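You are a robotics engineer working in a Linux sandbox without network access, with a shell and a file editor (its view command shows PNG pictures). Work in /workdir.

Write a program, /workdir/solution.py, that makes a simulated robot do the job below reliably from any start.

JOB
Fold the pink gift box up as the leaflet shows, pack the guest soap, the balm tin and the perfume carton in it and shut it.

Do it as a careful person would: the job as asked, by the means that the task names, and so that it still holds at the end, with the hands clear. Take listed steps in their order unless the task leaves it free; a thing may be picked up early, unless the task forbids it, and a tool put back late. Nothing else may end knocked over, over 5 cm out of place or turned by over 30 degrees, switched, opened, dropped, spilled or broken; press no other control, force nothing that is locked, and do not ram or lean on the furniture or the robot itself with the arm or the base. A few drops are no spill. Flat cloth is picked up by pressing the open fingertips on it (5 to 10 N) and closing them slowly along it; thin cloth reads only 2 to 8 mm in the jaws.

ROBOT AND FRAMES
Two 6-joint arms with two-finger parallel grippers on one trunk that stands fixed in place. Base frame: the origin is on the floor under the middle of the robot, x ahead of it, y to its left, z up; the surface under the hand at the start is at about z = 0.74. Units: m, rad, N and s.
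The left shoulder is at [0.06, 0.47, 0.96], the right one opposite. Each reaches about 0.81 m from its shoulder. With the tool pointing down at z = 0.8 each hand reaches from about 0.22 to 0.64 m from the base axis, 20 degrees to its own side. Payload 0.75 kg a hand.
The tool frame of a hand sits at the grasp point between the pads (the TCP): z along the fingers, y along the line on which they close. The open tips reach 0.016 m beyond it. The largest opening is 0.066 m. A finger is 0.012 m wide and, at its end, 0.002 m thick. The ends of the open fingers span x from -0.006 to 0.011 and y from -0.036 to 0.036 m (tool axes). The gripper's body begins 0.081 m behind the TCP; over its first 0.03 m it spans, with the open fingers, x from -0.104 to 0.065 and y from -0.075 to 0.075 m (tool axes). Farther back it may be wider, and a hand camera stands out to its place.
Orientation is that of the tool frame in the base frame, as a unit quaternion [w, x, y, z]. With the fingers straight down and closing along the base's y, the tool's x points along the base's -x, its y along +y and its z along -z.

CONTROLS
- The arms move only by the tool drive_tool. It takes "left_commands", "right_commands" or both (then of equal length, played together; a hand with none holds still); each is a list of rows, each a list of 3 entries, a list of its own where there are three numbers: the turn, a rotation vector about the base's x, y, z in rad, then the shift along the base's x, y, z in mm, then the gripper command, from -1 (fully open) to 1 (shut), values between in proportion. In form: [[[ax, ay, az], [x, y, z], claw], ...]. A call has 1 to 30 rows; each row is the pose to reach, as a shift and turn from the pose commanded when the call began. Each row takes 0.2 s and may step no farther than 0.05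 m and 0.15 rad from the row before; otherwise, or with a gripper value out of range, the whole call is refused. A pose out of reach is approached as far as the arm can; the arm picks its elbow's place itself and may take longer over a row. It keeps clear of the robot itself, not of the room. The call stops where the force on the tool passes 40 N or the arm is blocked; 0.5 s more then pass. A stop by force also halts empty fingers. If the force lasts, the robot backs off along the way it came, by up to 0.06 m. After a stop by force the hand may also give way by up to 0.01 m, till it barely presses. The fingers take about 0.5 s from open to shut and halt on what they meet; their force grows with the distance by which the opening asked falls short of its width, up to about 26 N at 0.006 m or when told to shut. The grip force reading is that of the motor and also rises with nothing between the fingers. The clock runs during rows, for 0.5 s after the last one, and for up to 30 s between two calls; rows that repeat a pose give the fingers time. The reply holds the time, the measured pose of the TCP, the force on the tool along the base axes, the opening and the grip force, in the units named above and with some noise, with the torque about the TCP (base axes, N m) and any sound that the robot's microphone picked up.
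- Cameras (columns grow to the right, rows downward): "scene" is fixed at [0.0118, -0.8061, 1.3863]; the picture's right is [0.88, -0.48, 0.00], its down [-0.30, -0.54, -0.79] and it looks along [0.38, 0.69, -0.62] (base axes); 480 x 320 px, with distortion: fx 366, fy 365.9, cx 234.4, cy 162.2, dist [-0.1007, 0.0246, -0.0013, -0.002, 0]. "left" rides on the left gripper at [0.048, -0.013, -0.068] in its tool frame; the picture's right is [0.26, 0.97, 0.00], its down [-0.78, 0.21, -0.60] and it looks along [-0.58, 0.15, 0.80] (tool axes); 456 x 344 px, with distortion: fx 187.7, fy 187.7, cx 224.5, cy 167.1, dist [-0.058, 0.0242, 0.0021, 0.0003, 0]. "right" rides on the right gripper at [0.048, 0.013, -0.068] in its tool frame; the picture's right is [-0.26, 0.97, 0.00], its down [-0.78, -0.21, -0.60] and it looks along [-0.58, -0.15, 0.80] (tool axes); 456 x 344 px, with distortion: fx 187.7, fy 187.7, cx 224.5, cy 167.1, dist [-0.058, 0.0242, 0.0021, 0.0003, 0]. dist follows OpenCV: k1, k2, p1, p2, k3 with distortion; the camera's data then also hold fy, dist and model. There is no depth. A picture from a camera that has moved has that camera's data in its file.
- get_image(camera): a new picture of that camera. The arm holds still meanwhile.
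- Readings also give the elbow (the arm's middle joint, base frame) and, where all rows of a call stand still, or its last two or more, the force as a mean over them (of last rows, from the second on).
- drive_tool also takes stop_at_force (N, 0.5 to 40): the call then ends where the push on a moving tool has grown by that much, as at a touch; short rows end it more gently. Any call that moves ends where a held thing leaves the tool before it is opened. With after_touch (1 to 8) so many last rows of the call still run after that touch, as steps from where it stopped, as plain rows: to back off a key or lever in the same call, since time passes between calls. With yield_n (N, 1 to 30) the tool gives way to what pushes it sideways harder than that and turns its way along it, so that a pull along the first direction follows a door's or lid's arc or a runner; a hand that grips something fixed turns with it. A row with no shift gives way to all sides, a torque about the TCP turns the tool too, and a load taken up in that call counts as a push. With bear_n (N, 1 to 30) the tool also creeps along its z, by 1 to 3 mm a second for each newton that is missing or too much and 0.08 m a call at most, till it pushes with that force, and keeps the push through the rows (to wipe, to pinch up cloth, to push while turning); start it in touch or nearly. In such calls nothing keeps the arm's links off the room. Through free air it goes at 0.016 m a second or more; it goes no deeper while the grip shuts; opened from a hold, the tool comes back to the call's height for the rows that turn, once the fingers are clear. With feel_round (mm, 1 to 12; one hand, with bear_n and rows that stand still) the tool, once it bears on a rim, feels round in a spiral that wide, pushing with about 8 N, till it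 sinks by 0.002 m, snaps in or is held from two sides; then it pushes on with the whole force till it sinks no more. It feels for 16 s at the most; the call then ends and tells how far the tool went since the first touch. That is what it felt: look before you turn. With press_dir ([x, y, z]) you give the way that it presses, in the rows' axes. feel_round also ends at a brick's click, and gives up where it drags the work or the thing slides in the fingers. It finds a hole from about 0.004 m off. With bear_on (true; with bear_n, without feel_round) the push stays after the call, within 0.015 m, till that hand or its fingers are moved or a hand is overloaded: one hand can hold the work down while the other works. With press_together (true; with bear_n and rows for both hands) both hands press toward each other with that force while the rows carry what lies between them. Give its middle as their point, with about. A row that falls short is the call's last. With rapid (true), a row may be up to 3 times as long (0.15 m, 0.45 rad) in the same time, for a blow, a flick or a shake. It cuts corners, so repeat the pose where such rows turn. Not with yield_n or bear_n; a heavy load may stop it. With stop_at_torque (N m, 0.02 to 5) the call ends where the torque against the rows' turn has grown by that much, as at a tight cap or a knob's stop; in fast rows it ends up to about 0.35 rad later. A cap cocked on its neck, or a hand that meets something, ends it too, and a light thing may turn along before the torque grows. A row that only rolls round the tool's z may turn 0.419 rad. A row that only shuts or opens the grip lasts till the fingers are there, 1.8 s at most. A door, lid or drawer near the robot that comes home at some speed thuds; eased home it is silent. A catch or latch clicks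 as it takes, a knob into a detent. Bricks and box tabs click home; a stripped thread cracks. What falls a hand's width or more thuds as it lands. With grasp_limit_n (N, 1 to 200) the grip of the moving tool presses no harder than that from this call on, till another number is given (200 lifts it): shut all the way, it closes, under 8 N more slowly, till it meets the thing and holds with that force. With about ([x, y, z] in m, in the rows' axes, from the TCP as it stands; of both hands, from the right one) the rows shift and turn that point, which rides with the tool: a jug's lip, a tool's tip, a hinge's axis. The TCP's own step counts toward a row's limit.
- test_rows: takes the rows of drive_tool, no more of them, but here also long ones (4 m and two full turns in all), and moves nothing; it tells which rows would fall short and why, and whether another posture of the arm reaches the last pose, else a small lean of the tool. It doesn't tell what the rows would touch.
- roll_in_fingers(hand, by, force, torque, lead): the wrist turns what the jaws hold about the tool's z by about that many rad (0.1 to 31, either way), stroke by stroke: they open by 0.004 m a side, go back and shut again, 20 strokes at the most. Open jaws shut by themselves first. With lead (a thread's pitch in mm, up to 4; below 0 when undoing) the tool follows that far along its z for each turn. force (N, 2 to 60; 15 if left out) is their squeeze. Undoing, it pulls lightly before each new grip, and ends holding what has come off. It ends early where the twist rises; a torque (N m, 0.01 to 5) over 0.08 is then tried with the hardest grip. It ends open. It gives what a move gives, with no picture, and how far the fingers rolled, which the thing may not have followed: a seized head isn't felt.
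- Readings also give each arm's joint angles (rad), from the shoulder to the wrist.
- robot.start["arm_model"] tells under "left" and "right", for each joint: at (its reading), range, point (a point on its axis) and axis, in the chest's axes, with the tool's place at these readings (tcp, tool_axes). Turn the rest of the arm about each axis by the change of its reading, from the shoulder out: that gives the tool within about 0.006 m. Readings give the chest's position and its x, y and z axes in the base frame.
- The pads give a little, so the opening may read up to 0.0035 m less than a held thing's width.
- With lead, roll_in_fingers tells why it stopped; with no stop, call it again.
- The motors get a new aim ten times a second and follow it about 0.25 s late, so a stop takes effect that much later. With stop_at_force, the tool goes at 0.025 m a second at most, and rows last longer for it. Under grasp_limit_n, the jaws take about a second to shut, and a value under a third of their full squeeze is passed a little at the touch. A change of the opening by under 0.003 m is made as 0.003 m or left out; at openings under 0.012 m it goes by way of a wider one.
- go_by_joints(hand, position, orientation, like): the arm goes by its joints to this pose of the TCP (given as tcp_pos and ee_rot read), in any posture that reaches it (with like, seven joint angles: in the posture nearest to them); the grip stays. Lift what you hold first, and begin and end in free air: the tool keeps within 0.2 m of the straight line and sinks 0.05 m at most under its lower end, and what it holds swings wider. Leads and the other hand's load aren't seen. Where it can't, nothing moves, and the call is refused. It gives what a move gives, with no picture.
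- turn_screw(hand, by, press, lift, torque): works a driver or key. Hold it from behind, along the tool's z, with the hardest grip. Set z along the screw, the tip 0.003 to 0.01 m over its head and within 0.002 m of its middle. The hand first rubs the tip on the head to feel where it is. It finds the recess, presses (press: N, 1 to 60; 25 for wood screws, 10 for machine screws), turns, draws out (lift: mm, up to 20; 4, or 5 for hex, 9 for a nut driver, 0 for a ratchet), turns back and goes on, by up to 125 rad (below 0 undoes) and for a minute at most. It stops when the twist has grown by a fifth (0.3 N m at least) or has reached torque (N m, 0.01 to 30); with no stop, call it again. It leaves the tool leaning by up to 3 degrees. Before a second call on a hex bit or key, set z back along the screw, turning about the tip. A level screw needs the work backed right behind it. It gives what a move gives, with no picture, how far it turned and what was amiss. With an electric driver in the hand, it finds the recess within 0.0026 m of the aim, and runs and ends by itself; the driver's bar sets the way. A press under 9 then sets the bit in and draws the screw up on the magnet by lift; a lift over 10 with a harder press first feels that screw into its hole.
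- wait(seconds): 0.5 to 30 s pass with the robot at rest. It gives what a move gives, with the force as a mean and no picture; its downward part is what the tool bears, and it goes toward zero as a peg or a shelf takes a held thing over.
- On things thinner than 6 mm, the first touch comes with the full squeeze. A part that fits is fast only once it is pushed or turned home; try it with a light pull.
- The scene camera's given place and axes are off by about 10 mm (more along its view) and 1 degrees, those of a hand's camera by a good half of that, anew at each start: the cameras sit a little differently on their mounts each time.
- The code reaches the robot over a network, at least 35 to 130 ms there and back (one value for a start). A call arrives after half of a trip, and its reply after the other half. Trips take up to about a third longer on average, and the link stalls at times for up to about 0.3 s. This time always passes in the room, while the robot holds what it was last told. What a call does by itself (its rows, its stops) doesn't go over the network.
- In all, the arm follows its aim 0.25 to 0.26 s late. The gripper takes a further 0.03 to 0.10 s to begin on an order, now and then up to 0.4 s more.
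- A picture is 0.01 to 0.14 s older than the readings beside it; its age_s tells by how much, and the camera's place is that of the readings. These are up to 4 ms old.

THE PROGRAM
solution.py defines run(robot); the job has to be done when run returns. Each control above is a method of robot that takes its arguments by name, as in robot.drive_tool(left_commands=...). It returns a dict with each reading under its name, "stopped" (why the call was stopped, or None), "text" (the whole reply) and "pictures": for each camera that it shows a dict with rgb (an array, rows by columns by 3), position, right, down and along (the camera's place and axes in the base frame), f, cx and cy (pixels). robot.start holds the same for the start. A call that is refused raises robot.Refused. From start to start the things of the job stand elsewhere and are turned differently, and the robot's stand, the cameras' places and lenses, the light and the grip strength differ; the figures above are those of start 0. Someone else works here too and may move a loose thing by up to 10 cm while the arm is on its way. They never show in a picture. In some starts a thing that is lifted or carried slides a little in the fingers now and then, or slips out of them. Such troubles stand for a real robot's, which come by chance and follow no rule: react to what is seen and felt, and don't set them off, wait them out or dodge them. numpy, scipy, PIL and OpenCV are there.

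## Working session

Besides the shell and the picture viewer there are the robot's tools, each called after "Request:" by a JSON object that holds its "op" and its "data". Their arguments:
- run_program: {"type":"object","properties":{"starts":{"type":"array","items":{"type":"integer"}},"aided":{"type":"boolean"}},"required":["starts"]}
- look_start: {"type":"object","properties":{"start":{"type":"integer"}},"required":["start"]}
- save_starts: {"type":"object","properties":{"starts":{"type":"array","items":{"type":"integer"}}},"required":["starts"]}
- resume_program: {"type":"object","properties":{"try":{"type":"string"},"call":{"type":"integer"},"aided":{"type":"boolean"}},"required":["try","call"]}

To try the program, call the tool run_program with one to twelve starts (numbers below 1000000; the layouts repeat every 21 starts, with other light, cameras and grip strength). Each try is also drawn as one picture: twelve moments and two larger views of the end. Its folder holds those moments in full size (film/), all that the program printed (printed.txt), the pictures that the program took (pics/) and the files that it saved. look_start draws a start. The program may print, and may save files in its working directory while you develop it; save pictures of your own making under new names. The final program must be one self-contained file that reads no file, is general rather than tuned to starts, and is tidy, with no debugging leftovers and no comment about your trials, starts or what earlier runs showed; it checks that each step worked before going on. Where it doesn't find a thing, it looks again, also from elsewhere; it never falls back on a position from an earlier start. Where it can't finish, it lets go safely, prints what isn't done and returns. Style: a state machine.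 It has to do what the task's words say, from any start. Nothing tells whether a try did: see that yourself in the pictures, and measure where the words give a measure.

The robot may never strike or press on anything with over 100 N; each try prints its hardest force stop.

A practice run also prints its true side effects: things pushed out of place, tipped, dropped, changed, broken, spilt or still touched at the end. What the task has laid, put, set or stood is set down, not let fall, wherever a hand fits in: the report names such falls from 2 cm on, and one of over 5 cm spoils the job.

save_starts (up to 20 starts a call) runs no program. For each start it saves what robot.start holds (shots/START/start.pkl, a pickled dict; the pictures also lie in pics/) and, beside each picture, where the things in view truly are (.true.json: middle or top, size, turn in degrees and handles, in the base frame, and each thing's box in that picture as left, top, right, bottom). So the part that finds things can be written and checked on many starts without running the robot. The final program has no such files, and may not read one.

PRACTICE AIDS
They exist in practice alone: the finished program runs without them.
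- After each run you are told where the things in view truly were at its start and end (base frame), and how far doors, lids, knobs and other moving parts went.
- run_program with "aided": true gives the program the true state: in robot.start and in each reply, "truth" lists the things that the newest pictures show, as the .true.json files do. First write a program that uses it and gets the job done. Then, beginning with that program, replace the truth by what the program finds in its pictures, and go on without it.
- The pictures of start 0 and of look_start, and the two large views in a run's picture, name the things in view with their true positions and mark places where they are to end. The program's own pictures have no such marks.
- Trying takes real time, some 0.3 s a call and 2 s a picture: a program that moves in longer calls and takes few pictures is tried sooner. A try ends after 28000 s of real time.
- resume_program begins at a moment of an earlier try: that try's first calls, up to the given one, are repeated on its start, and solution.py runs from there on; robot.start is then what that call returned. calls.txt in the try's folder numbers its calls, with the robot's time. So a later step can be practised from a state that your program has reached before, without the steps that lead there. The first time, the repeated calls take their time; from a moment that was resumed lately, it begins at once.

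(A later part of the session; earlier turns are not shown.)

```bash
cd /workdir && cat src/00_head.py src/10_arm.py src/20_model.py
```

```text
"""Fold a flat gift box, pack three gifts in it and shut it, with two arms.

Lengths are in mm, forces in N and angles in degrees, except joint angles (rad).
The world frame is the robot's base frame raised to the table top. The box frame has
its origin under the middle of the box's floor, x along the long side and y toward the lid.
"""
from collections import Counter, namedtuple
from contextlib import suppress
from itertools import product

import cv2
import numpy as np
from numpy.linalg import norm
from scipy.ndimage import map_coordinates
from scipy.spatial import ConvexHull, cKDTree
from scipy.spatial.transform import Rotation


class Trouble(Exception):
    """A step went wrong; it can be tried again after a new look."""


class GiveUp(Exception):
    """The job can't be finished."""


# ---------------------------------------------------------------- geometry

def V(*values):
    return np.array(values, float)


ZERO, UP = V(0, 0, 0), V(0, 0, 1)
TABLE = V(0, 0, 740)


def cs(degrees):
    return np.cos(np.radians(degrees)), np.sin(np.radians(degrees))


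def wrap(degrees, period=360):
    return (degrees + period / 2) % period - period / 2


def unit(v):
    return v / (norm(v, axis=-1, keepdims=True) + 1e-9)


def about(axis, radians):
    """Rotation matrices about the x (0), y (1) or z (2) axis."""
    i, j = (axis + 1) % 3, (axis + 2) % 3
    R = np.zeros(np.shape(radians) + (3, 3))
    R[..., axis, axis] = 1
    R[..., i, i] = R[..., j, j] = np.cos(radians)
    R[..., j, i] = np.sin(radians)
    R[..., i, j] = -R[..., j, i]
    return R


def Ry(degrees):
    return about(1, np.radians(degrees))


def Rz(degrees):
    return about(2, np.radians(degrees))


def rot(vector):
    return cv2.Rodrigues(np.asarray(vector, float))[0]


def rotvec(R):
    return Rotation.from_matrix(R).as_rotvec()


def aim(azimuth, tilt, roll=0):
    """Tool axes with the fingers tilted from straight down toward an azimuth."""
    return Rz(azimuth) @ Ry(180 - tilt) @ Rz(roll)


def placed(points, place):
    """Points of a thing in the world when it stands at (x, y, yaw); place may be many."""
    place = np.asarray(place, float)
    return points @ Rz(-place[..., 2]) + (place * V(1, 1, 0))[..., None, :]


class Pose(namedtuple("Pose", "p R width force", defaults=(0, ZERO))):
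    """A hand's position, axes, opening and the force that its fingertips exert."""

    def at(self, place):
        """This pose, given in the frame of a thing, when the thing stands at (x, y, yaw)."""
        place = np.asarray(place, float)
        R = Rz(place[..., 2])
        return Pose(R @ self.p + place * V(1, 1, 0), R @ self.R, self.width, R @ self.force)

    def raised(self, height):
        return self._replace(p=self.p + height * UP)

    def opened(self, width):
        return self._replace(width=width)

    def pushing(self, x=0, y=0, z=0):
        return self._replace(force=V(x, y, z))


# ---------------------------------------------------------------- arms

UPPER_ARM, FOREARM, HAND = 305.9, 300.0, 199.7
ELBOW_CRANK = V(0, 0.196, -0.196, 0, 0, 0)
JOINT_RANGE = V((-3.0, -1.6, 0.1, -3.0, 0.12, -3.0), (3.0, 1.39, 2.85, 3.0, 2.18, 3.0))
STIFFNESS = V(50, 280, 280, 60, 120, 25) * 1000        # N mm per rad
# How far each joint must be commanded past its aim when it moves down or up.
LAG = V((-3, -33, -16, -4, -5, -4), (3, -4.5, 0, 4, 4, 4)) / 1000
FULL_OPEN, JAW_STEP, TIP = 66, 3.1, 16.5

Row = namedtuple("Row", "joints width force")
Order = namedtuple("Order", "joints width row")


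class Arm:
    """Kinematics, calibration and commanded state of one arm."""

    def __init__(self, name, start):
        self.name = name
        self.side = side = 1 if name == "right" else -1
        self.shoulder = V(60, -470 * side, 960) - TABLE
        self.sign = V(side, 1, 1, side, 1, side)
        self.offset = np.zeros(6)               # true joint angles less their readings
        self.mount_error = np.zeros(6)          # the camera's turn and shift on the hand
        w, x, y, z = start[name + "_ee_rot"]
        R = Rotation.from_quat([x, y, z, w]).as_matrix()
        eye, axes = camera_pose(start["pictures"][name])
        self.mount = R.T @ (eye + TABLE - 1000 * V(*start[name + "_tcp_pos"])), R.T @ axes
        self.read(start)
        self.jaws = self.width
        self.restart(self.joints)

    def read(self, reply):
        if self.name + "_width" in reply:
            angles = np.delete(reply[self.name + "_joint angles"], 2)
            self.joints = angles * self.sign + ELBOW_CRANK
            self.width = 1000 * reply[self.name + "_width"]

    def restart(self, joints):
        self.row = Row(joints, self.jaws, ZERO)
        self.sent, self.lag = joints, np.zeros(6)

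    def chain(self, q):
        """Elbow, wrist, tool position, tool axes and joint axes at the angles q."""
        q = np.moveaxis(q, -1, 0)
        upper = about(2, q[0]) @ about(1, q[1])
        fore = upper @ about(1, q[2]) @ about(2, q[3])
        R = fore @ about(1, q[4]) @ about(2, q[5])
        elbow = self.shoulder + UPPER_ARM * upper[..., 2]
        wrist = elbow + FOREARM * fore[..., 2]
        axes = UP, upper[..., 1], upper[..., 1], fore[..., 2], fore[..., 1], R[..., 2]
        return elbow, wrist, wrist + HAND * R[..., 2], R, axes

    def nominal(self, joints):
        return self.chain(joints)[2:4]

    def pose(self):
        """Where the hand truly is."""
        return Pose(*self.nominal(self.joints + self.offset), self.width)

    def goal(self):
        """Where the hand was last told to be, without the force."""
        return Pose(*self.nominal(self.row.joints + self.offset), self.row.width)

    def eye_in_hand(self, error):
        return self.mount[0] + error[3:], rot(np.radians(error[:3])) @ self.mount[1]

    def eye(self, joints):
        """True place and axes of the hand's camera at these readings."""
        p, R = self.nominal(joints + self.offset)
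        eye, axes = self.eye_in_hand(self.mount_error)
        return p + R @ eye, R @ axes

    def solve(self, p, R):
        """Readings at which the tool truly has this pose, and their room (rad) to the limits."""
        x, y, z = np.moveaxis(p - HAND * R[..., 2] - self.shoulder, -1, 0)
        c = (x * x + y * y + z * z - UPPER_ARM ** 2 - FOREARM ** 2) / (2 * UPPER_ARM * FOREARM)
        waist, elbow = np.arctan2(y, x), np.arccos(np.clip(c, -1, 1))
        shoulder = np.arctan2(np.hypot(x, y), z) - np.arctan2(
            FOREARM * np.sin(elbow), UPPER_ARM + FOREARM * np.cos(elbow))
        M = about(1, -shoulder - elbow) @ about(2, -waist) @ R
        q = np.stack([waist, shoulder, elbow, np.arctan2(M[..., 1, 2], M[..., 0, 2]),
                      np.arccos(np.clip(M[..., 2, 2], -1, 1)),
                      np.arctan2(M[..., 2, 1], -M[..., 2, 0])], -1) - self.offset
        room = np.minimum(q - JOINT_RANGE[0], JOINT_RANGE[1] - q).min(-1)
        return q, np.minimum(room, 0.99 - c)

    def loaded(self, row):
        """The joint aims at which the soft joints exert the row's force."""
        elbow, wrist, p, R, axes = self.chain(row.joints + self.offset)
        pivots = V(self.shoulder, self.shoulder, elbow, wrist, wrist, wrist)
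        return row.joints + np.cross(axes, p + TIP * R[:, 2] - pivots) @ row.force / STIFFNESS

    def pace(self, way, step):
        """How many rows each leg of a way takes."""
        way = [self.goal()._replace(force=self.row.force), *way]
        return [1 + int(max(norm(b.p - a.p) / step, norm(b.force - a.force) / 4,
                            norm(rotvec(b.R @ a.R.T)) / 0.1,
                            np.abs(self.solve(b.p, b.R)[0] - self.solve(a.p, a.R)[0]).max() / 0.2))
                for a, b in zip(way, way[1:])]

    def rows(self, way, counts):
        """Rows that take the tool in straight lines through the poses."""
        rows, start = [self.row], self.goal()
        for pose, count in zip(way, counts):
            last, end = rows[-1], self.solve(pose.p, pose.R)[0]
            for t in np.arange(1, count + 1) / count:
                R = self.nominal(last.joints + (end - last.joints) * t + self.offset)[1]
                joints, room = self.solve(start.p + (pose.p - start.p) * t, R)
                if room < 0:
                    raise Trouble(f"the {self.name} hand can't reach {pose.p.round()}")
                rows.append(Row(joints, last.width + (pose.width - last.width) * t,
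                                last.force + (pose.force - last.force) * t))
            start = pose
        return rows[1:]

    def orders(self, rows):
        """What to send so that the arm follows the rows in spite of its friction.

        The jaws are quicker than the arm, so their orders come a row late; they
        also make no step that is smaller than JAW_STEP.
        """
        orders, width, before = [], self.jaws, self.row
        for row in rows:
            target = self.loaded(row)
            change = target - self.loaded(before)
            self.lag = np.where(change > 3e-4, LAG[1], np.where(change < -3e-4, LAG[0], self.lag))
            rest = abs(before.width - rows[-1].width)
            if len(orders) == len(rows) - 1:
                width = row.width
            elif abs(before.width - width) > JAW_STEP and not 1e-6 < rest < JAW_STEP:
                width = before.width
            orders.append(Order(target + self.lag, width, row))
            before = row
        return orders

    def shift(self, start, end):
        """Turn and shift of the tool between two sets of commanded angles."""
        (p0, R0), (p1, R1) = self.nominal(start), self.nominal(end)
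        return rotvec(R1 @ R0.T), p1 - p0


class Rig:
    """Moves the arms to true poses and takes pictures."""

    def __init__(self, robot):
        self.robot = robot
        self.right, self.left = self.arms = Arm("right", robot.start), Arm("left", robot.start)

    def call(self, tool, **arguments):
        try:
            reply = getattr(self.robot, tool)(**arguments)
        except self.robot.Refused as refusal:
            raise Trouble(f"{tool} was refused: {refusal}") from None
        for arm in self.arms:
            arm.read(reply)
        return reply

    def picture(self, arm=None):
        name = arm.name if arm else "scene"
        return View(self.call("get_image", camera=name)["pictures"][name], arm)

    def command(self, arm, joints):
        """Set the arm's commanded pose outright."""
        p, R = arm.nominal(joints)
        x, y, z, w = Rotation.from_matrix(R).as_quat().tolist()
        self.call("go_by_joints", hand=arm.name, position=((p + TABLE) / 1000).tolist(),
                  orientation=[w, x, y, z],
                  like=np.insert((joints - ELBOW_CRANK) * arm.sign, 2, 0).tolist())
        arm.sent = joints

    def jump(self, arm, pose):
        self.command(arm, arm.solve(pose.p, pose.R)[0])
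        arm.restart(arm.sent)

    def move(self, ways, step=25, abreast=False, carrying=False, **options):
        """Take each arm of ways through its poses, by step mm a row; abreast, pose by pose."""
        paces = {arm: arm.pace(way, step) for arm, way in ways.items()}
        rows = {arm: arm.rows(way, np.max([*paces.values()], 0) if abreast else paces[arm])
                for arm, way in ways.items()}
        count = max(map(len, rows.values()))
        orders = {arm: arm.orders(r + r[-1:] * (count - len(r))) for arm, r in rows.items()}
        queue, last = [], {arm: arm.sent for arm in ways}
        for i in range(count):
            shifts = [arm.shift(last[arm], orders[arm][i].joints) for arm in ways]
            parts = 1 + int(max(max(norm(turn) / 0.14, norm(way) / 46) for turn, way in shifts))
            for t in np.arange(1, parts + 1) / parts:
                queue.append({arm: o[i]._replace(joints=last[arm] + (o[i].joints - last[arm]) * t)
                              for arm, o in orders.items()})
            last = {arm: orders[arm][i].joints for arm in ways}
        while queue:
            del queue[:self.send(queue[:30], carrying, options)]

    def send(self, queue, carrying, options):
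        """Play up to 30 rows; tell how many of them were played."""
        arms = list(queue[0])
        commands = {
            arm.name + "_commands": [
                [v.tolist() for v in arm.shift(arm.sent, orders[arm].joints)]
                + [float(np.clip(1 - 2 * orders[arm].width / FULL_OPEN, -1, 1))]
                for orders in queue]
            for arm in arms}
        reply = self.call("drive_tool", **commands, **options)
        stop = reply["stopped"] or next((key for key in reply if "out of reach" in key), "")
        slipped = "held thing" in stop
        played = len(queue)
        if stop:
            played = min(played, next((int(w) for w in stop.split() if w.isdigit()), played)) or 1
        for arm in arms:
            arm.sent, arm.jaws, arm.row = queue[played - 1][arm]
            if slipped:
                self.command(arm, arm.sent)
        if stop and not slipped:
            for arm in self.arms if "force" in stop else arms:
                arm.restart(arm.joints)
        if stop and (carrying or not slipped):
            raise Trouble(stop)
        return played


# ---------------------------------------------------------------- the things

CARD = 3.0
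SIDE_X, WALL_Y, WALL, EAR_Y = 86.5, 56.5, 41.3, 53.3
TOP_Y, INNER_Y, INNER = -97.8, -104.5, 38.0
LID_Y, FLAP_Y, FLAP = 97.5, 200.7, 32.3
WING_X, WING = 82.3, 32.7

# A panel's corners in the flat blank run anticlockwise; its crease joins the last to the first.
Panel = namedtuple("Panel", "name parent corners")


def cut_panels():
    def whole(half):
        return half + [(-x, y) for x, y in half[::-1]]

    panels = [
        ("floor", None, whole([(SIDE_X, -WALL_Y), (SIDE_X, WALL_Y)])),
        ("front", "floor", whole([(-86.7, -WALL_Y), (-86.7, TOP_Y)])),
        ("top", "front", whole([(-82.5, TOP_Y), (-82.5, INNER_Y)])),
        ("inner", "top", whole([(-82.3, INNER_Y), (-82, -142.5), (-65, -142.5), (-63, -145.5),
                                (-32, -145.5), (-30, -142.5)])),
        ("back", "floor", whole([(86.6, WALL_Y), (86.6, LID_Y)])),
        ("lid", "back", whole([(WING_X, LID_Y), (WING_X, FLAP_Y)])),
        ("flap", "lid", whole([(77.2, FLAP_Y), (65.5, 233)]))]
    paired = [
        ("side", "floor", [(SIDE_X, -EAR_Y), (127.8, -EAR_Y), (127.8, EAR_Y), (SIDE_X, EAR_Y)]),
        ("front ear", "side", [(90, -EAR_Y), (90, -105.4), (115.8, -105.4), (125.8, -84.7),
                               (125.8, -EAR_Y)]),
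        ("back ear", "side", [(125.8, EAR_Y), (125.8, 82.5), (115.6, 102.4), (90, 102.4),
                              (90, EAR_Y)]),
        ("wing", "lid", [(WING_X, 103.3), (95.4, 109.7), (106.4, 123.6), (115, 140.4),
                         (115, 181.4), (WING_X, 193.9)])]
    for (name, parent, corners), end in product(paired, (1, -1)):
        panels.append(((name, end), (parent, end) if parent == "side" else parent,
                       [(end * x, y) for x, y in corners[::end]]))
    return [Panel(name, parent, V(*[(x, y, CARD / 2) for x, y in corners]))
            for name, parent, corners in panels]


def edge_samples(spacing=4.0):
    """Points along the panels' edges: their panel, flat position and edge direction."""
    samples = []
    for index, panel in enumerate(PANELS):
        for a, b in zip(panel.corners, np.roll(panel.corners, -1, 0)):
            count = int((norm(b - a) - 2) / spacing)
            samples += [(index, a + (b - a) * (k + 0.75) / (count + 0.5), unit(b - a))
                        for k in range(count)]
    return [np.array(column) for column in zip(*samples)]


PANELS = cut_panels()
PANEL_INDEX = {panel.name: index for index, panel in enumerate(PANELS)}
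EDGE_PANEL, EDGE_POINT, EDGE_ALONG = edge_samples()


def sprung_back(angle):
    """The angle at which a crease comes to rest after it was folded this far."""
    return 0.575 * min(angle, 172) - 9


class Box:
    """The box's place (x, y, yaw) and the angle of each crease, by its panel's name."""

    def __init__(self, values):
        self.values = np.zeros(len(PANELS) + 2)
        self.values[:len(values)] = values

    def __getitem__(self, name):
        return self.values[PANEL_INDEX[name] + 2]

    def __setitem__(self, name, angle):
        self.values[PANEL_INDEX[name] + 2] = angle

    @property
    def place(self):
        return self.values[:3]

    def moved(self, place):
        return Box(np.r_[place, self.values[3:]])

    def frames(self):
        """For each panel the turn and shift that take it from the flat blank into the world."""
        turns, shifts = [Rz(self.values[2])], [V(*self.values[:2], 0)]
        for panel, angle in zip(PANELS[1:], np.radians(self.values[3:])):
            parent, pivot = PANEL_INDEX[panel.parent], panel.corners[0]
            turns.append(turns[parent] @ rot(np.sign(pivot - panel.corners[-1]) * angle))
            shifts.append(shifts[parent] + (turns[parent] - turns[-1]) @ pivot)
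        return np.array(turns), np.array(shifts)

    def polygons(self):
        return [panel.corners @ R.T + t for panel, R, t in zip(PANELS, *self.frames())]

    def edges(self):
        """The edge samples in the world, and their panels' axes."""
        turns, shifts = self.frames()
        turns = turns[EDGE_PANEL]
        return np.einsum("nij,nj->ni", turns, EDGE_POINT) + shifts[EDGE_PANEL], turns


Gift = namedtuple("Gift", "name width length height")
SOAP = Gift("guest soap", 42, 66, 19)
CARTON = Gift("perfume carton", 34, 78, 20)
TIN = Gift("balm tin", 44, 44, 19)
GIFTS = SOAP, CARTON, TIN


def gift_corners(gift):
    """The rim of a gift's underside and top in its own frame."""
    if gift is TIN:
        rim = np.transpose(cs(np.arange(0, 360, 20)))
    else:
        rim = V((-1, -1), (1, -1), (1, 1), (-1, 1))
    return V(*[(x * gift.width / 2, y * gift.length / 2, z)
               for z in (0, gift.height) for x, y in rim])


# The leaflet's board: its foot lies on its own y axis and it leans back toward its x.
LEAFLET = V((0, 210, 0), (0, -210, 0), (134, -210, 265), (134, 210, 265))
# The edge of the platform that carries the arms.
PLATFORM_X, PLATFORM_Z = 177, 93
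```

```bash
cd /workdir && cat src/30_vision.py src/40_plan.py
```

```text
# ---------------------------------------------------------------- seeing

# The table top as a grid of cells.
CELL = 4
GROUND = np.stack(np.meshgrid(np.arange(100., 900, CELL), np.arange(-760., 760, CELL), 0,
                              indexing="ij"), -1)[:, :, 0]


def camera_pose(picture):
    u, _, vt = np.linalg.svd(V(picture["right"], picture["down"], picture["along"]).T)
    return 1000 * V(*picture["position"]) - TABLE, u @ vt


def grown(mask, size):
    """The mask widened by size pixels, or narrowed if size is negative."""
    disc = cv2.getStructuringElement(cv2.MORPH_ELLIPSE, (2 * abs(size) + 1,) * 2)
    return (cv2.dilate if size > 0 else cv2.erode)(mask.astype(np.uint8), disc) > 0


def filled(mask):
    """The mask without its holes and its thin lines."""
    solid = np.uint8(grown(grown(mask, -1), 1))
    cv2.drawContours(solid, cv2.findContours(solid, cv2.RETR_EXTERNAL, cv2.CHAIN_APPROX_SIMPLE)[0], -1, 1, -1)
    return solid > 0


class View:
    """An undistorted picture, its camera and its pixels sorted by colour."""

    def __init__(self, picture, arm=None):
        self.arm = arm
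        if arm:
            self.joints, self.width = arm.joints, arm.width
        self.eye, self.axes = arm.eye(arm.joints) if arm else camera_pose(picture)
        self.focus = V(picture["f"], picture.get("fy", picture["f"]))
        self.centre = V(picture["cx"], picture["cy"])
        lens = np.c_[np.r_[np.diag(self.focus), [[0, 0]]], np.r_[self.centre, 1]]
        rgb = cv2.undistort(np.float32(picture["rgb"]), lens, V(*picture.get("dist", [0] * 5)))
        self.shape = rgb.shape[:2]

        # Colours count relative to the blue table's, which cancels the camera's cast.
        r, g, b = cv2.split(np.log(cv2.GaussianBlur(rgb, (0, 0), 0.8) + 4))
        bluish = (b - r > 0.07) & (g > 3.8)
        red, blue, light = r - g, b - g, g
        cast = [np.median(c[bluish]) if bluish.sum() > 1500 else usual
                for c, usual in ((red, -0.12), (blue, 0.12), (light, 4.8))]
        red, blue, light = red - cast[0], blue - cast[1], light - cast[2]
        self.table = (red - blue < np.minimum(0.15, 0.22 + 0.15 * light)) & (red < 0.13) & (light > -1.1)
        self.pink = ((red > 0.27 - 0.15 * np.minimum(light, 0)) & (light > -0.8)
                     & (red + 2 * blue > 0.06) & (red - 2 * blue > 0.36))
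        self.pale = ~self.table & ~self.pink & (light > -0.1)
        self.gifts = {SOAP: (blue < -0.17) & (red + 0.2 * blue < 0.095) & (light > -0.5),
                      TIN: (blue < -0.3) & (red > 0.17) & (light > -1),
                      CARTON: (red > 0.4) & (red - 2 * blue < 0.36) & (light < 0)}
        cream = filled(self.pale | self.gifts[SOAP] | self.gifts[TIN])
        self.blobs = {SOAP: cream, TIN: cream, CARTON: filled(grown(grown(self.gifts[CARTON], 2), -2))}
        sharp = cv2.GaussianBlur(rgb, (0, 0), 0.6)
        self.grey = sharp.mean(2)
        self.redness = sharp[..., 0] - np.exp(cast[0]) * sharp[..., 1]

    def pixels(self, points, error=np.zeros(6)):
        """Where the points show, with the camera turned and shifted by error."""
        return self.project((points - self.eye - error[3:]) @ rot(np.radians(error[:3])) @ self.axes)

    def project(self, points):
        return points[..., :2] / np.maximum(points[..., 2:], 5) * self.focus + self.centre

    def hit(self, pixels, height):
        """Where the rays through the pixels come down to a height."""
        rays = ((pixels - self.centre) / self.focus) @ self.axes[:, :2].T + self.axes[:, 2]
        return self.eye + rays * (height - self.eye[2]) / np.minimum(rays[..., 2:], -1e-3)

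    def correct(self, error):
        self.eye, self.axes = self.eye + error[3:], rot(np.radians(error[:3])) @ self.axes

    def cover(self, solids, zoom=1, error=np.zeros(6)):
        """The pixels that convex solids, given by their corners, cover."""
        mask = np.zeros(np.multiply(self.shape, zoom), np.uint8)
        corners = np.int32(16 * ((self.pixels(np.vstack(solids), error) + 0.5) * zoom - 0.5))
        for part in np.split(corners, np.cumsum([len(solid) for solid in solids[:-1]], dtype=int)):
            cv2.fillConvexPoly(mask, cv2.convexHull(part), 1, shift=4)
        return mask.view(bool)

    def support(self, solids, good, bad):
        """How many more good pixels than bad ones the solids cover."""
        mask = self.cover(solids)
        return np.count_nonzero(mask & good) - np.count_nonzero(mask & bad)

    def from_above(self, image, height=0):
        """An image's values on the grid of the table, for things of that height."""
        at = np.float32(self.pixels(GROUND + height * UP))
        return cv2.remap(np.float32(image), at, None, cv2.INTER_LINEAR)


def sample(image, pixels, order=1):
    return map_coordinates(image, [pixels[..., 1], pixels[..., 0]], order=order)


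def across(project, points, along, outward):
    """The pixels of edge points and the unit vectors there that lead out across the edge."""
    pixels = project(points)
    normals = unit(project(points + 0.1 * along) - pixels)[:, ::-1] * V(1, -1)
    side = np.sum(normals * (project(points + 0.1 * outward) - pixels), 1, keepdims=True)
    return pixels, np.where(side < 0, -normals, normals)


def find_edges(image, inside, outside, pixels, normals, reach):
    """Where along each normal the image falls from an inside pixel to an outside one."""
    steps = np.arange(-reach - 3, reach + 3.1, 0.5)
    line = pixels[:, None] + steps[:, None] * normals[:, None]
    values = sample(image, line)
    fall = values[:, 4:-6] - values[:, 6:-4]
    before, here, after = fall[:, :-2], fall[:, 1:-1], fall[:, 2:]
    merit = (here * (here >= before) * (here > after) / (1 + (steps[6:-6] / reach) ** 2)
             * sample(inside, line[:, 2:-10], 0) * sample(outside, line[:, 12:], 0))
    best = np.arange(len(line)), merit.argmax(1)
    found = merit[best] > 2
    shift = steps[6:-6][best[1]] + (0.25 * (before - after) / (before + after - 2 * here - 1e-6))[best]
    return found, (pixels + shift[:, None] * normals)[found], normals[found]


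def climb(score, x, steps, halvings=3):
    """Raise score(x) by trying steps along each coordinate, ever shorter ones."""
    best, moves = score(x), np.diag(np.asarray(steps, float))
    for _ in range(halvings):
        before = -np.inf
        while best > before:
            before = best
            for move in np.r_[moves, -moves]:
                value = score(x + move)
                if value > best:
                    best, x = value, x + move
        moves = moves / 2
    return best, x


def refine(errors, x, prior, spread, scale, noise):
    """One robust Gauss-Newton step; values with no spread stay as they are."""
    free = spread > 0
    e = errors(x)
    J = np.transpose([(errors(x + 1e-3 * d) - e) / 1e-3 for d in np.diag(spread)[free]])
    away, step = (x - prior)[free] / spread[free], np.zeros(free.sum())
    for _ in range(6):
        weighted = J.T / (1 + ((e + J @ step) / scale) ** 2) / noise ** 2
        step = -np.linalg.solve(weighted @ J + np.eye(len(step)), weighted @ e + away)
    return x + step @ np.diag(spread)[free]


def outline_marks(view, box, error, reach):
    """Match the model's outline with the edges between card and table in a view."""
    points, turns = box.edges()
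    along, face = np.einsum("nij,nj->ni", turns, EDGE_ALONG), turns[..., 2]
    pixels, normals = across(lambda p: view.pixels(p, error), points, along, np.cross(along, face))
    free = ~sample(view.cover(box.polygons(), 3, error), (pixels + normals + 0.5) * 3 - 0.5, 0)
    # The outline runs along the outer face of upright card and along the top of level card.
    outer = np.sign(np.sum((view.pixels(points + face, error) - pixels) * normals, 1))
    depth = CARD / 2 * outer * (1 - face[:, 2] ** 2) + 1.1 * face[:, 2] * np.abs(face[:, 2])
    pixels = view.pixels(points + depth[:, None] * face, error)
    found, pixels, normals = find_edges(view.redness, view.pink, view.table,
                                        pixels[free], normals[free], reach)
    index = np.flatnonzero(free)[found]
    return index, depth[index, None], pixels, normals


def fit_outline(views, box, spread, camera_spread, reaches):
    """Fit the box and the cameras to the outline: the box, the cameras' errors, the matches."""
    size = len(box.values)
    x = prior = np.r_[box.values, np.zeros(6 * len(views))]
    spread = np.r_[spread, np.tile(np.repeat(camera_spread, 3), len(views))]

    def errors(x):
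        points, turns = Box(x[:size]).edges()
        return np.concatenate([
            np.sum((view.pixels(points[i] + depth * turns[i, :, 2], error) - pixels) * normals, 1)
            for view, error, (i, depth, pixels, normals) in zip(views, x[size:].reshape(-1, 6), marks)])

    for reach in reaches:
        marks = [outline_marks(view, Box(x[:size]), error, reach)
                 for view, error in zip(views, x[size:].reshape(-1, 6))]
        x = refine(errors, x, prior, spread, reach / 3, reach * 0.7)
    return Box(x[:size]), x[size:].reshape(-1, 6), np.count_nonzero(np.abs(errors(x)) < 1)


def find_blank(views):
    """The flat blank's rough place, from its shape alone."""
    votes = sum(view.from_above(1.0 * view.pink - view.table - view.pale) for view in views)
    best = -np.inf, None
    for yaw in range(-180, 180, 6):
        shape = np.zeros((129, 129), np.float32)
        for corners in Box((0, 0, yaw)).polygons():
            cv2.fillPoly(shape, [np.int32(corners[:, 1::-1] / CELL + 64.5)], 1)
        match = cv2.filter2D(votes, -1, shape, borderType=cv2.BORDER_CONSTANT)
        if match.max() > best[0]:
            best = match.max(), GROUND.reshape(-1, 3)[match.argmax()] + V(0, 0, yaw)
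    return Box(best[1])


def locate_camera(view, blank):
    """Put the view's camera where the flat blank shows it to be; tell if that worked."""
    seen = climb(lambda place: view.support(Box(place).polygons(), view.pink, view.table),
                 blank.place, (24, 24, 6))[1]
    turn = Rz(blank.place[2] - seen[2])
    view.eye = turn @ (view.eye - seen * V(1, 1, 0)) + blank.place * V(1, 1, 0)
    view.axes = turn @ view.axes
    _, errors, matches = fit_outline([view], blank, 0 * blank.values, (4, 20) if view.arm else (1, 15),
                                     (18, 12, 8, 5, 3, 2, 2))
    view.correct(errors[0])
    return matches > 90 and misfit([view], blank) < 0.02


def misfit(views, box):
    """The share of the model's pixels in which the views contradict it."""
    wrong = right = 0
    for view in views:
        mask = view.cover(box.polygons())
        labels = cv2.connectedComponents(np.uint8(grown(view.pink, -1)))[1]
        card = np.isin(labels, labels[mask]) & (labels > 0)
        wrong += np.count_nonzero(grown(mask, -2) & view.table | card & ~grown(mask, 2))
        right += np.count_nonzero(mask & view.pink)
    return (wrong + 10) / (right + 10)


def measure_box(views, box, unsure, search=False):
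    """Fit the box to the views; of the creases, only the unsure ones may have changed much."""
    def score(values):
        polygons = Box(values).polygons()
        return sum(view.support(polygons, view.pink, view.table) for view in views)

    def slide(values, shifts):
        place = max((values[:3] + shift for shift in shifts), key=lambda p: score(np.r_[p, values[3:]]))
        return np.r_[climb(lambda p: score(np.r_[p, values[3:]]), place, (12, 12, 4))[1], values[3:]]

    far = product(range(-120, 121, 30), range(-120, 121, 30), range(-45, 46, 15))
    values = slide(box.values, far if search else [ZERO])
    spread = np.r_[30, 30, 10, np.full(len(PANELS) - 1, 2.0)]
    for index in (PANEL_INDEX[name] + 2 for name in unsure):
        tries = np.tile(values, (17, 1))
        tries[1:, index] = np.arange(0, 121, 8)
        values = max(tries, key=lambda v: score(v) - 2 * abs(v[index] - box.values[index]))
        spread[index] = 15
    return fit_outline(views, Box(slide(values, [ZERO])), spread, (0.15, 0.7), (8, 5, 3, 2, 2))[0]


def finger_edges(arm, width):
    """Points on the fingers' outline in the tool frame, with the way along and out."""
    edges = []
    for s, (back, front, tip, slope, flare) in ((arm.side, (-2.37, 7.44, 17.25, 0.102, 0.249)),
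                                                (-arm.side, (-2.48, 7.29, 17.75, 0.203, 0.199))):
        corner, outer = V(back, s * width / 2, tip), V(front, s * (width / 2 + 2), tip)
        for start, along, outward, distances in (
                (corner, V(-slope, 0, -1), V(-1, 0, 0), np.arange(2, 40, 3)),
                (corner, V(1, 0, 0), UP, np.linspace(2, 8, 6)),
                (outer, V(0.27, s * flare, -1), V(1, s, 0), np.arange(4, 32, 2.5))):
            edges += [(start + d * along, along, outward) for d in distances]
    return np.array(edges).transpose(1, 0, 2)


def finger_errors(arm, views, reach):
    """Find the fingers' outline; gives a function that tells how far a camera mount misses it."""
    def project(points, error=arm.mount_error):
        eye, axes = arm.eye_in_hand(error)
        return views[0].project((points - eye) @ axes)

    marks = []
    for view in views:
        points, along, outward = finger_edges(arm, view.width)
        behind = view.table | view.pink | view.pale
        dark = view.grey < 0.6 * np.median(view.grey[behind])
        found, pixels, normals = find_edges(-view.grey, dark, behind & ~dark,
                                            *across(project, points, along, outward), reach)
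        marks.append((points[found], pixels, normals))
    points, pixels, normals = map(np.vstack, zip(*marks))
    return lambda error: np.sum((project(points, error) - pixels) * normals, 1)


OFFSET_SPREAD = np.radians([0.9, 0.7, 0.7, 2.5, 2, 2.5])
MOUNT_SPREAD = V(0.6, 0.6, 0.6, 4, 4, 4)


def fit_mount(arm, views):
    """Find how the camera sits on the hand from where the fingers show."""
    for reach in (24, 16, 10, 6, 4, 3):
        arm.mount_error = refine(finger_errors(arm, views, reach), arm.mount_error, 0,
                                 MOUNT_SPREAD, reach / 3, reach)


def calibrate(arms, sightings, blank):
    """Fit the joints' offsets and the cameras' mounts to where the cameras were found.

    sightings holds a list for each place that the blank has had, the present one last:
    the views with their cameras' poses in the box frame. Gives the blank and the typical miss.
    """
    fingers = [finger_errors(arm, [view for group in sightings for view, _, _ in group
                                   if view.arm is arm][-6:], 3) for arm in arms]

    def misses(x):
        for arm, values in zip(arms, x[:24].reshape(2, 12)):
            arm.offset, arm.mount_error = values[:6], values[6:]
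        out = []
        for group, place in zip(sightings, x[24:].reshape(-1, 3)):
            for view, eye, axes in group:
                p, R = view.arm.eye(view.joints)
                ahead = placed(V(eye + 130 * axes[:, 2]), place)[0] - p - 130 * R[:, 2]
                out.append(np.r_[3 * np.degrees(rotvec(Rz(place[2]) @ axes @ R.T)), ahead])
        return np.ravel(out)

    def errors(x):
        return np.concatenate([misses(x)] + [f(arm.mount_error) for f, arm in zip(fingers, arms)])

    def place_from(view, eye, axes):
        p, R = view.arm.eye(view.joints)
        turn = R @ axes.T
        return V(*(p - turn @ eye)[:2], np.degrees(np.arctan2(turn[1, 0], turn[0, 0])))

    places = np.ravel([place_from(*group[0]) for group in sightings])
    x = np.r_[np.ravel([(arm.offset, arm.mount_error) for arm in arms]), places]
    spread = np.r_[np.tile(np.r_[OFFSET_SPREAD, MOUNT_SPREAD], 2), [200] * len(places)]
    for scale in (30, 10, 4, 2, 2):
        x = refine(errors, x, np.r_[np.zeros(24), places], spread, scale, 1)
    return Box(x[-3:]), np.percentile(np.abs(misses(x)), 80)


def find_leaflet(views, blank, room):
    """The leaflet's place, from the part of the table that it hides; None if there is none."""
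    classes = []
    for view in views:
        spots = view.hit(np.dstack(np.indices(view.shape)[::-1]), 0)
        printed = view.pale | view.pink & ~view.cover(blank.polygons())
        classes.append((view, printed & (room.on_table(spots) > 0)))

    def score(place):
        return sum(view.support([placed(LEAFLET, place)], printed, view.table)
                   for view, printed in classes)

    guesses = np.array(list(product(range(480, 800, 60), range(-400, 401, 100), (-35, 0, 35))))
    support, place = climb(score, max(guesses, key=score), (32, 32, 12), 5)
    return place if support > 3000 else None


def find_table(views):
    """The outline of the table top as far as it has been seen: rows (a, b, c) of a x + b y + c < 0."""
    seen = np.zeros(GROUND.shape[:2], bool)
    for view in views:
        steep = norm(GROUND - view.eye, axis=2) < 2.6 * view.eye[2]
        seen |= steep & grown(view.from_above(grown(view.table, -1)) > 0.5, -4)
    return ConvexHull(GROUND[grown(seen, 4)][:, :2]).equations


def fit_gift(views, gift, place):
    """Fit a gift's outline near a place: how well it fits (up to 1) and its place."""
    classes = [(view, view.blobs[gift], ~view.blobs[gift] & (view.table | view.pink))
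               for view in views]
    corners = gift_corners(gift)

    def score(place):
        return sum(view.support([placed(corners, place)], good, bad) for view, good, bad in classes)

    starts = [place + V(0, 0, turn) for turn in ((0,) if gift is TIN else (0, 45, 90, 135))]
    support, place = max((climb(score, start, (8, 8, 12), 5) for start in starts), key=lambda f: f[0])
    area = sum(np.count_nonzero(view.cover([placed(corners, place)])) for view in views)
    return support / (area + 20), place


def find_gift(views, gift, room):
    """The place of the blob on the table that is most like the gift, or None."""
    best = 0.35, None
    for view in views:
        count, labels, stats, middles = cv2.connectedComponentsWithStats(np.uint8(view.blobs[gift]))
        own = np.bincount(labels[view.gifts[gift]], minlength=count)
        for area, share, middle in zip(stats[1:, 4], own[1:], middles[1:]):
            if area < 60 or share < (0.15 if gift is TIN else 0.45) * area:
                continue
            place = view.hit(middle, gift.height / 2)
            size = np.count_nonzero(view.cover([placed(gift_corners(gift), place)]))
            if room.free(place) > 0 and 0.5 * size < area < 1.6 * size:
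                quality, place = fit_gift([view], gift, place)
                mask = view.cover([placed(gift_corners(gift), place)])
                around = (view.table | view.pink)[grown(mask, 4) & ~grown(mask, 2)]
                quality -= (1 - around.mean()) / 2 + norm(place[:2] - view.eye[:2]) / 4000
                if quality > best[0]:
                    best = quality, place
    return best[1]


# ---------------------------------------------------------------- room to work

# Balls (x, y, z, radius in the tool frame) that hold the rail, body, cameras and open fingers.
HAND_BALLS = V(*[(0, y, -80, 28) for y in (-48, -24, 0, 24, 48)],
               (-5, 0, -115, 38), (0, 0, -160, 35), (0, 0, -200, 42),
               (-88, 0, -110, 32), (-50, 0, -118, 15), (50, 13, -72, 15), (50, -13, -72, 15),
               (7, 30, -42, 19), (7, -30, -42, 19), (3, 0, 0, 15))


def hand_balls(pose):
    return HAND_BALLS[:, :3] @ np.swapaxes(pose.R, -1, -2) + pose.p[..., None, :]


def beyond(*gaps):
    """The distance from a solid, given the distances beyond its faces; below 0 inside."""
    return norm(np.maximum(gaps, 0), axis=0) + np.minimum(np.max(gaps, 0), 0)


def off_platform(points):
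    return beyond(points[..., 0] - PLATFORM_X, points[..., 2] - PLATFORM_Z)


def viewpoint(arm, target, distance, tilt=35, spin=0, lean=0, ahead=0):
    """The pose in which the camera sees the target between the fingertips, or ahead of them."""
    R = aim(90 * arm.side, tilt, (90 + spin) * arm.side) @ Ry(lean)
    eye = arm.mount[0]
    return Pose(target - R @ (eye + distance * Ry(-ahead) @ unit(TIP * UP - eye)), R, FULL_OPEN)


class Room:
    """The table's outline and the leaflet's place."""

    def __init__(self, table=None, leaflet=None):
        self.table, self.leaflet = table, leaflet

    def on_table(self, points):
        """How far inside the table's edge the points lie."""
        return -(points[..., :2] @ self.table[:, :2].T + self.table[:, 2]).max(-1)

    def off_leaflet(self, points):
        if self.leaflet is None:
            return np.full(points.shape[:-1], np.inf)
        x, y, z = np.moveaxis((points - self.leaflet * V(1, 1, 0)) @ Rz(self.leaflet[2]), -1, 0)
        depth, half, height = LEAFLET[3]
        return beyond((z * depth - x * height) / np.hypot(depth, height), np.abs(y) - half, z - height)

    def free(self, points):
        """How far the spots under the points are from the table's edge and the leaflet."""
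        return np.minimum(self.on_table(points), self.off_leaflet(points * V(1, 1, 0)))

    def margin(self, arm, pose):
        """The room (mm) that a hand has in a pose; a joint near its limit counts as little room."""
        joints, room = arm.solve(pose.p, pose.R)
        balls = hand_balls(pose)
        gaps = np.minimum(off_platform(balls), self.off_leaflet(balls)) - HAND_BALLS[:, 3]
        return np.minimum(gaps.min(-1), np.minimum(200 * room + 8, 130 * (joints[..., 4] - 0.15)))
```

```bash
cd /workdir && cat src/45_poses.py src/47_stages.py
```

```text
# ---------------------------------------------------------------- hand poses in the box frame

LEADING, TRAILING = 1, -1


def touch(arm, point, azimuth, tilt, width=0, force=ZERO, finger=0, roll=90, lean=0):
    """The pose that has a fingertip (or the middle between the two) at a point."""
    R = aim(azimuth, tilt, roll * arm.side) @ Ry(lean)
    tip = V(2.5 - 5 * np.sign(lean), arm.side * finger * (width / 2 + 1), TIP)
    return Pose(V(*point) - R @ tip, R, width, V(*force))


class Leaf(namedtuple("Leaf", "name hinge azimuth depth hold hold_tilt width lean levers",
                      defaults=(0, ((7, 20), (15, 26))))):
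    """A panel that lies flat: the hand comes along the azimuth, over its edge to its hinge,
    while the other hand's fingertips pin the card down at the spot hold."""

    def point(self, out, up):
        return V(*self.hinge, up) - out * V(*cs(self.azimuth), 0)

    def sight(self):
        """The point to look at in order to measure the panel."""
        return V(*self.hinge, 10) * V(0.33, 0.7, 1)

    def pin(self, arm):
        return touch(arm, (*self.hold, 4), self.azimuth + 180, self.hold_tilt)

    def lever(self, arm, inset, tilt, width):
        """The leading tip stands inside the hinge, the trailing one beyond the edge."""
        return touch(arm, self.point(-inset, 3), self.azimuth, tilt, width, ZERO, LEADING,
                     lean=self.lean)

    def wedge(self, arm, out, up, push_in=0, push_up=0, tilt=42):
        force = V(*cs(self.azimuth), 0) * push_in + push_up * UP
        return touch(arm, self.point(out, up), self.azimuth, tilt, self.width, force, TRAILING,
                     lean=0.6 * self.lean)

    def under(self, arm, angle, radius, force, tilt):
        """The trailing tip pushes on the underside of the panel, raised by an angle."""
        c, s = cs(angle)
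        return self.wedge(arm, radius * c + 2 * s, 1.5 + radius * s - 2 * c, force * s, force * c, tilt)


def side_leaf(end):
    return Leaf(("side", end), (SIDE_X * end, 0), 90 + 90 * end, WALL, (-42 * end, 0), 36, 60, 0)


def wing_leaf(end, lean=0):
    return Leaf(("wing", end), (WING_X * end, 152), 90 + 90 * end, WING, (-24 * end, 116), 38, 40, lean)


TOP_LEAF = Leaf("top", (0, TOP_Y), 90, 44.7, (0, -70), 44, 50, 0, ((1, 22), (8, 28)))
FLAP_LEAF = Leaf("flap", (0, FLAP_Y), -90, FLAP, (0, 120), 40, 40, 0)


def side_point(end, angle, up, y):
    """A point on a side wall that stands at an angle."""
    c, s = cs(angle)
    return V(end * (SIDE_X + up * c), y, 1.5 + up * s)


def side_grip(arm, end, angle):
    return touch(arm, side_point(end, angle, 22, 20), 90 + 90 * end, 6 if angle < 80 else 2)


def ear_grip(arm, end, way, angle, side_angle=80):
    """The fingers pinch the front (way -1) or back (way 1) ear, turned in by an angle."""
    (c, s), (side_c, side_s) = cs(angle), cs(side_angle)
    point = side_point(end, side_angle, 22, way * (EAR_Y + 41 * c))
    return touch(arm, point + 41 * s * V(-end * side_s, 0, side_c), 90 + 90 * end,
                 min(90 - side_angle, 12), roll=arm.side * end * way * (90 - angle))


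def brace(arm, end, width, height=4, force=0):
    """One tip stands on the floor of the box; the other finger draws a side wall upright."""
    R = Ry(-6 * end) @ aim(-90, 27)
    tip = V(5, -np.sign(R[0, 1]) * end * (width / 2 + 1), TIP)
    return Pose(V(44 * end, 14, height) - R @ tip, R, width, -force * UP)


def nip(arm, angle, width=0, up=32, force=0, bend=76):
    """The fingers pinch the standing inner wall while the front wall is raised by an angle."""
    (c, s), (c2, s2) = cs(angle), cs(angle + bend)
    point = -40, -WALL_Y - WALL * c - up * c2, 1.5 + WALL * s + up * s2
    return touch(arm, point, 90, 90 - 0.8 * angle - bend, width, force * V(0, s, c))


def before_front(arm, y, z, tilt=50):
    return touch(arm, (0, y, z), 90, tilt, 64, ZERO, TRAILING)


def front_push(arm, angle, force):
    c, s = cs(angle)
    pose = before_front(arm, -WALL_Y - 29 * c - 2.5 * s, 1.5 + 29 * s - 2.5 * c,
                        np.interp(angle, (20, 80), (50, 58)))
    return pose.pushing(0, force * s, force * c)


def span(arm, trailing, leading):
    """The pose that has the two tips at two points that lie along the box's y."""
    _, y, z = leading - trailing
    tilt = max(np.degrees(np.arctan2(z, arm.side * y)), 0)
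    return touch(arm, trailing, 90 * arm.side, tilt, np.hypot(y, z) - 2, ZERO, TRAILING)


def front_roll(arm, dip, height, gap=0, out=24):
    """One tip holds the front wall up; the other lies on the inner wall, which dips by an angle."""
    (c, s), (top_c, top_s) = cs(dip), cs(min(dip, 0))
    return span(arm, V(0, -59, height), V(0, -WALL_Y + 6.7 * top_c + out * c + (2 + gap) * s,
                                          42.8 - 6.7 * top_s - out * s + (2 + gap) * c))


def front_grip(arm, tip=0):
    """The fingers pinch the finished front wall, with the box tipped forward by an angle."""
    c, s = cs(tip)
    return touch(arm, (0, -58 + 5 * c - 24 * s, 5 * s + 24 * c), 90, 3 + tip)


def lid_point(back, lid, out, off=2.5):
    """A point off the lid's outer face, and the direction into that face."""
    (c, s), (c2, s2) = cs(back), cs(back + lid)
    normal = V(0, -s2, c2)
    return V(0, WALL_Y + 41 * c + out * c2, 1.5 + 41 * s + out * s2) - off * normal, normal


def behind_lid(arm, y, z):
    return touch(arm, (0, y, z), -90, 50)


def lid_push(arm, back, lid, out, tilt, width=0, force=0):
    point, (_, y, z) = lid_point(back, lid, out)
    return touch(arm, point, -90, tilt, width, force * V(0, y, max(z, 0)), LEADING)


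def straddle(arm, lid, x=0, out=56):
    """One tip holds the back wall up; the other lies on the lid."""
    return span(arm, V(x, 59.5, np.interp(lid, (65, 90), (32, 20))),
                lid_point(90, lid, out)[0] + V(x, 0, 0))


def rim_hold(arm, y=-41, z=48):
    """The flat of the fingers lies on top of the front wall."""
    return touch(arm, (0, y, z), 90, 68, 30, roll=0)


def before_flap(arm, y, z):
    return touch(arm, (0, y, z), 90, 60)


def flap_push(arm, lid, flap, force=0, off=2.5):
    c, s = cs(90 + lid + flap)
    normal = V(0, -s, c)
    point = lid_point(90, lid, FLAP_Y - LID_Y, 0)[0] + 19 * V(0, c, s) - off * normal
    return before_flap(arm, *point[1:]).pushing(*force * normal)


# Where each gift is to lie in the box, turned as the hand needs it.
BERTH = {SOAP: V(-47, 3, 0), TIN: V(3, 3, 50), CARTON: V(49, 3, 0)}


def gift_grip(arm, lean=15, cant=0):
    """A grip across a gift's width, in its own frame, leaning about the jaws' line or canted."""
    R = aim(90 * arm.side, lean) @ about(0, np.radians(cant))
    return Pose((8 + 0.2 * abs(cant)) * UP - R @ V(2.5, 0, TIP - 3), R)


# ---------------------------------------------------------------- where the work is done

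# The hands work on what faces them, so the box is turned between the stages of the job.
Stage = namedtuple("Stage", "box poses lean")


def facing(arm, yaw):
    """Which end of the box (the sign of its x) points toward an arm."""
    return arm.side if wrap(yaw) < 0 else -arm.side


def leaf_poses(arm, other, leaf):
    return [(arm, leaf.lever(arm, 14, -23, 56)), (arm, leaf.lever(arm, 6, 3, 56).raised(60)),
            (arm, leaf.wedge(arm, leaf.depth + 10, 0)), (other, leaf.pin(other)),
            (arm, leaf.wedge(arm, -0.6 * leaf.depth, 15, tilt=25))]


def end_poses(arms, yaw, lean):
    """The telling poses for the sides and ears or, given a lean of the hands, for the wings."""
    poses = []
    for arm, other in (arms, arms[::-1]):
        end = facing(arm, yaw)
        poses += leaf_poses(arm, other, side_leaf(end) if lean is None else wing_leaf(end, lean))
        if lean is None:
            poses += [(arm, ear_grip(arm, end, way, angle)) for way in (1, -1) for angle in (0, 160)]
        if end < 0:
            poses.append((arm, side_grip(arm, end, 70 if lean is None else 88)))
    return poses


def front_poses(right, left):
    return leaf_poses(right, left, TOP_LEAF) + [
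        (right, nip(right, 38)), (right, before_front(right, -135, 10)),
        (right, front_roll(right, -22, 30, 10, 20)), (left, side_grip(left, -1, 70)),
        (left, brace(left, 1, 60, 75)), (left, brace(left, -1, 60))]


def lid_poses(right, left):
    return leaf_poses(left, right, FLAP_LEAF) + [
        (right, front_grip(right).raised(50)), (right, rim_hold(right, -80, 53)),
        (right, before_flap(right, -95, 80)), (left, behind_lid(left, 235, 12)),
        (left, straddle(left, 90)), (left, side_grip(left, -1, 88))] + [
        (arm, gift_grip(arm).at(BERTH[gift]).raised(55))
        for arm, gift in ((left, SOAP), (left, TIN), (right, CARTON))]


def plan_stage(room, box, choices):
    """The best place for the box among the choices (yaw, poses, lean, handicap)."""
    corners = np.vstack(box.moved(ZERO).polygons())
    best = -np.inf, None
    for yaw, poses, lean, handicap in choices:
        places = V(*product(range(260, 500, 10), range(-120, 121, 15), range(yaw - 28, yaw + 29, 7)))
        feet = np.vstack([corners[:4]] + [pose.p for _, pose in poses if pose.p[2] < 45])
        margins = [room.margin(arm, pose.at(places)) for arm, pose in poses]
        margins += [room.off_leaflet(placed(corners, places)).min(1),
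                    room.on_table(placed(feet, places)).min(1) + 10,
                    off_platform(placed(corners, places)).min(1) + 35]
        score = (np.minimum(np.min(margins, 0), 30) - 0.15 * np.abs(places[:, 2] - yaw) - handicap
                 - 0.01 * norm(places[:, :2] - box.place[:2], axis=1))
        if score.max() > best[0]:
            best = score.max(), Stage(box.moved(places[score.argmax()]), poses, lean)
    if best[0] < -15:
        raise GiveUp("there is no room to work on the box")
    return best[1]


def plan_stages(room, arms, blank):
    """Where the box is to lie for its sides, its front, its wings and its lid."""
    sides = plan_stage(room, blank, [
        (yaw, end_poses(arms, yaw, None), 0, 0.2 * abs(wrap(yaw - blank.place[2])) - 15)
        for yaw in (-90, 90)])
    box = Box(sides.box.values)
    for name in product(("side", "front ear", "back ear"), (1, -1)):
        box[name] = 70
    front = plan_stage(room, box, [(0, front_poses(*arms), 0, 0)])
    box = Box(front.box.values)
    for name in ("front", "top", "inner"):
        box[name] = 90
    wings = plan_stage(room, box, [(yaw, end_poses(arms, yaw, lean), lean, handicap)
                                   for yaw, lean, handicap in ((-90, -12, 0), (-90, -25, 3), (90, 0, 6))])
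    return [sides, front, wings, plan_stage(room, box, [(0, lid_poses(*arms), 0, 0)])]


def route(room, box, goal):
    """Places that lead the box to a goal and keep it off the leaflet and on the table."""
    change = np.r_[goal[:2] - box.place[:2], wrap(goal[2] - box.place[2])]
    count = 2 + int(max(norm(change[:2]) / 20, abs(change[2]) / 8))
    points, floor = box.moved(ZERO).edges()[0][::5], PANELS[0].corners
    detours = V(*product(range(-60, 61, 10), range(-60, 61, 10), [0]))
    places = []
    for t in np.arange(1, count) / count:
        tries = box.place + change * t + detours
        gap = np.minimum(room.off_leaflet(placed(points, tries)).min(1),
                         room.on_table(placed(floor, tries)).min(1) + 25)
        places.append(tries[np.argmax(2 * np.minimum(gap, min(25, 100 * t)) - norm(detours, axis=1))])
    return places + [box.place + change]


def swept(room, box, stage):
    """Points that the box and the low parts of the hands cover on the way to a stage and in it."""
    points = placed(box.moved(ZERO).edges()[0][::3], [box.place] + route(room, box, stage.box.place))
    balls = np.array([hand_balls(pose.at(stage.box.place)) for _, pose in stage.poses])
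    rims = balls[:, :, None] + HAND_BALLS[:, 3, None, None] * Rz(np.arange(0, 360, 45))[..., 0]
    low = rims[balls[..., 2] - HAND_BALLS[:, 3] < 28]
    return np.vstack([points.reshape(-1, 3), low.reshape(-1, 3)])[:, :2]


def turned_alike(gift, place):
    """The places that look the same as this one."""
    return place + np.outer(np.arange(0, 360, 15 if gift is TIN else 180), UP)


def gift_room(keep_out, gift, places):
    """How far a gift at each of the places is from the points in the tree keep_out."""
    spine = V(*[(0, y * (gift.length - gift.width) / 2, 0) for y in (-1, 0, 1)])
    return keep_out.query(placed(spine, places)[..., :2])[0].min(-1) - 0.65 * gift.width


def choose_grip(room, arm, gift, place):
    """The least slanted grip that has room: its merit, the grip, the place that it refers to."""
    places, choices = turned_alike(gift, place), []
    for lean, cant in product((15, 0, -15, 30, -30), (0, 8, -8, 16, -16)):
        pose = gift_grip(arm, lean, cant).at(places)
        margin = np.minimum(room.margin(arm, pose), room.margin(arm, pose.raised(70)))
        merit = (np.minimum(margin, 22) - 0.5 * abs(cant) - 0.1 * abs(lean - 15)
                 - np.abs(arm.solve(pose.p, pose.R)[0][:, 5]))
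        choices.append((merit.max(), gift_grip(arm, lean, cant), places[merit.argmax()]))
    return max(choices, key=lambda choice: choice[0])


def choose_spot(room, keep_out, arm, grip, gift, place, others):
    """A place nearby where the gift is out of the way and easy to pick up again."""
    spots = V(*product(range(240, 680, 20), range(-560, 561, 20), range(0, 360, 45)))
    gaps = [gift_room(keep_out, gift, spots), room.free(placed(gift_corners(gift), spots)).min(1)]
    gaps += [room.margin(arm, pose.at(spots).raised(height))
             for pose in (grip, gift_grip(arm)) for height in (0, 130)]
    gaps += [norm(spots[:, :2] - other[:2], axis=1) - 60 for other in others]
    pose = grip.at(spots)
    merit = (np.minimum(np.min(gaps, 0), 45) - 0.03 * norm(spots[:, :2] - place[:2], axis=1)
             - 2 * np.abs(arm.solve(pose.p, pose.R)[0][:, 5]))
    return spots[merit.argmax()]
```

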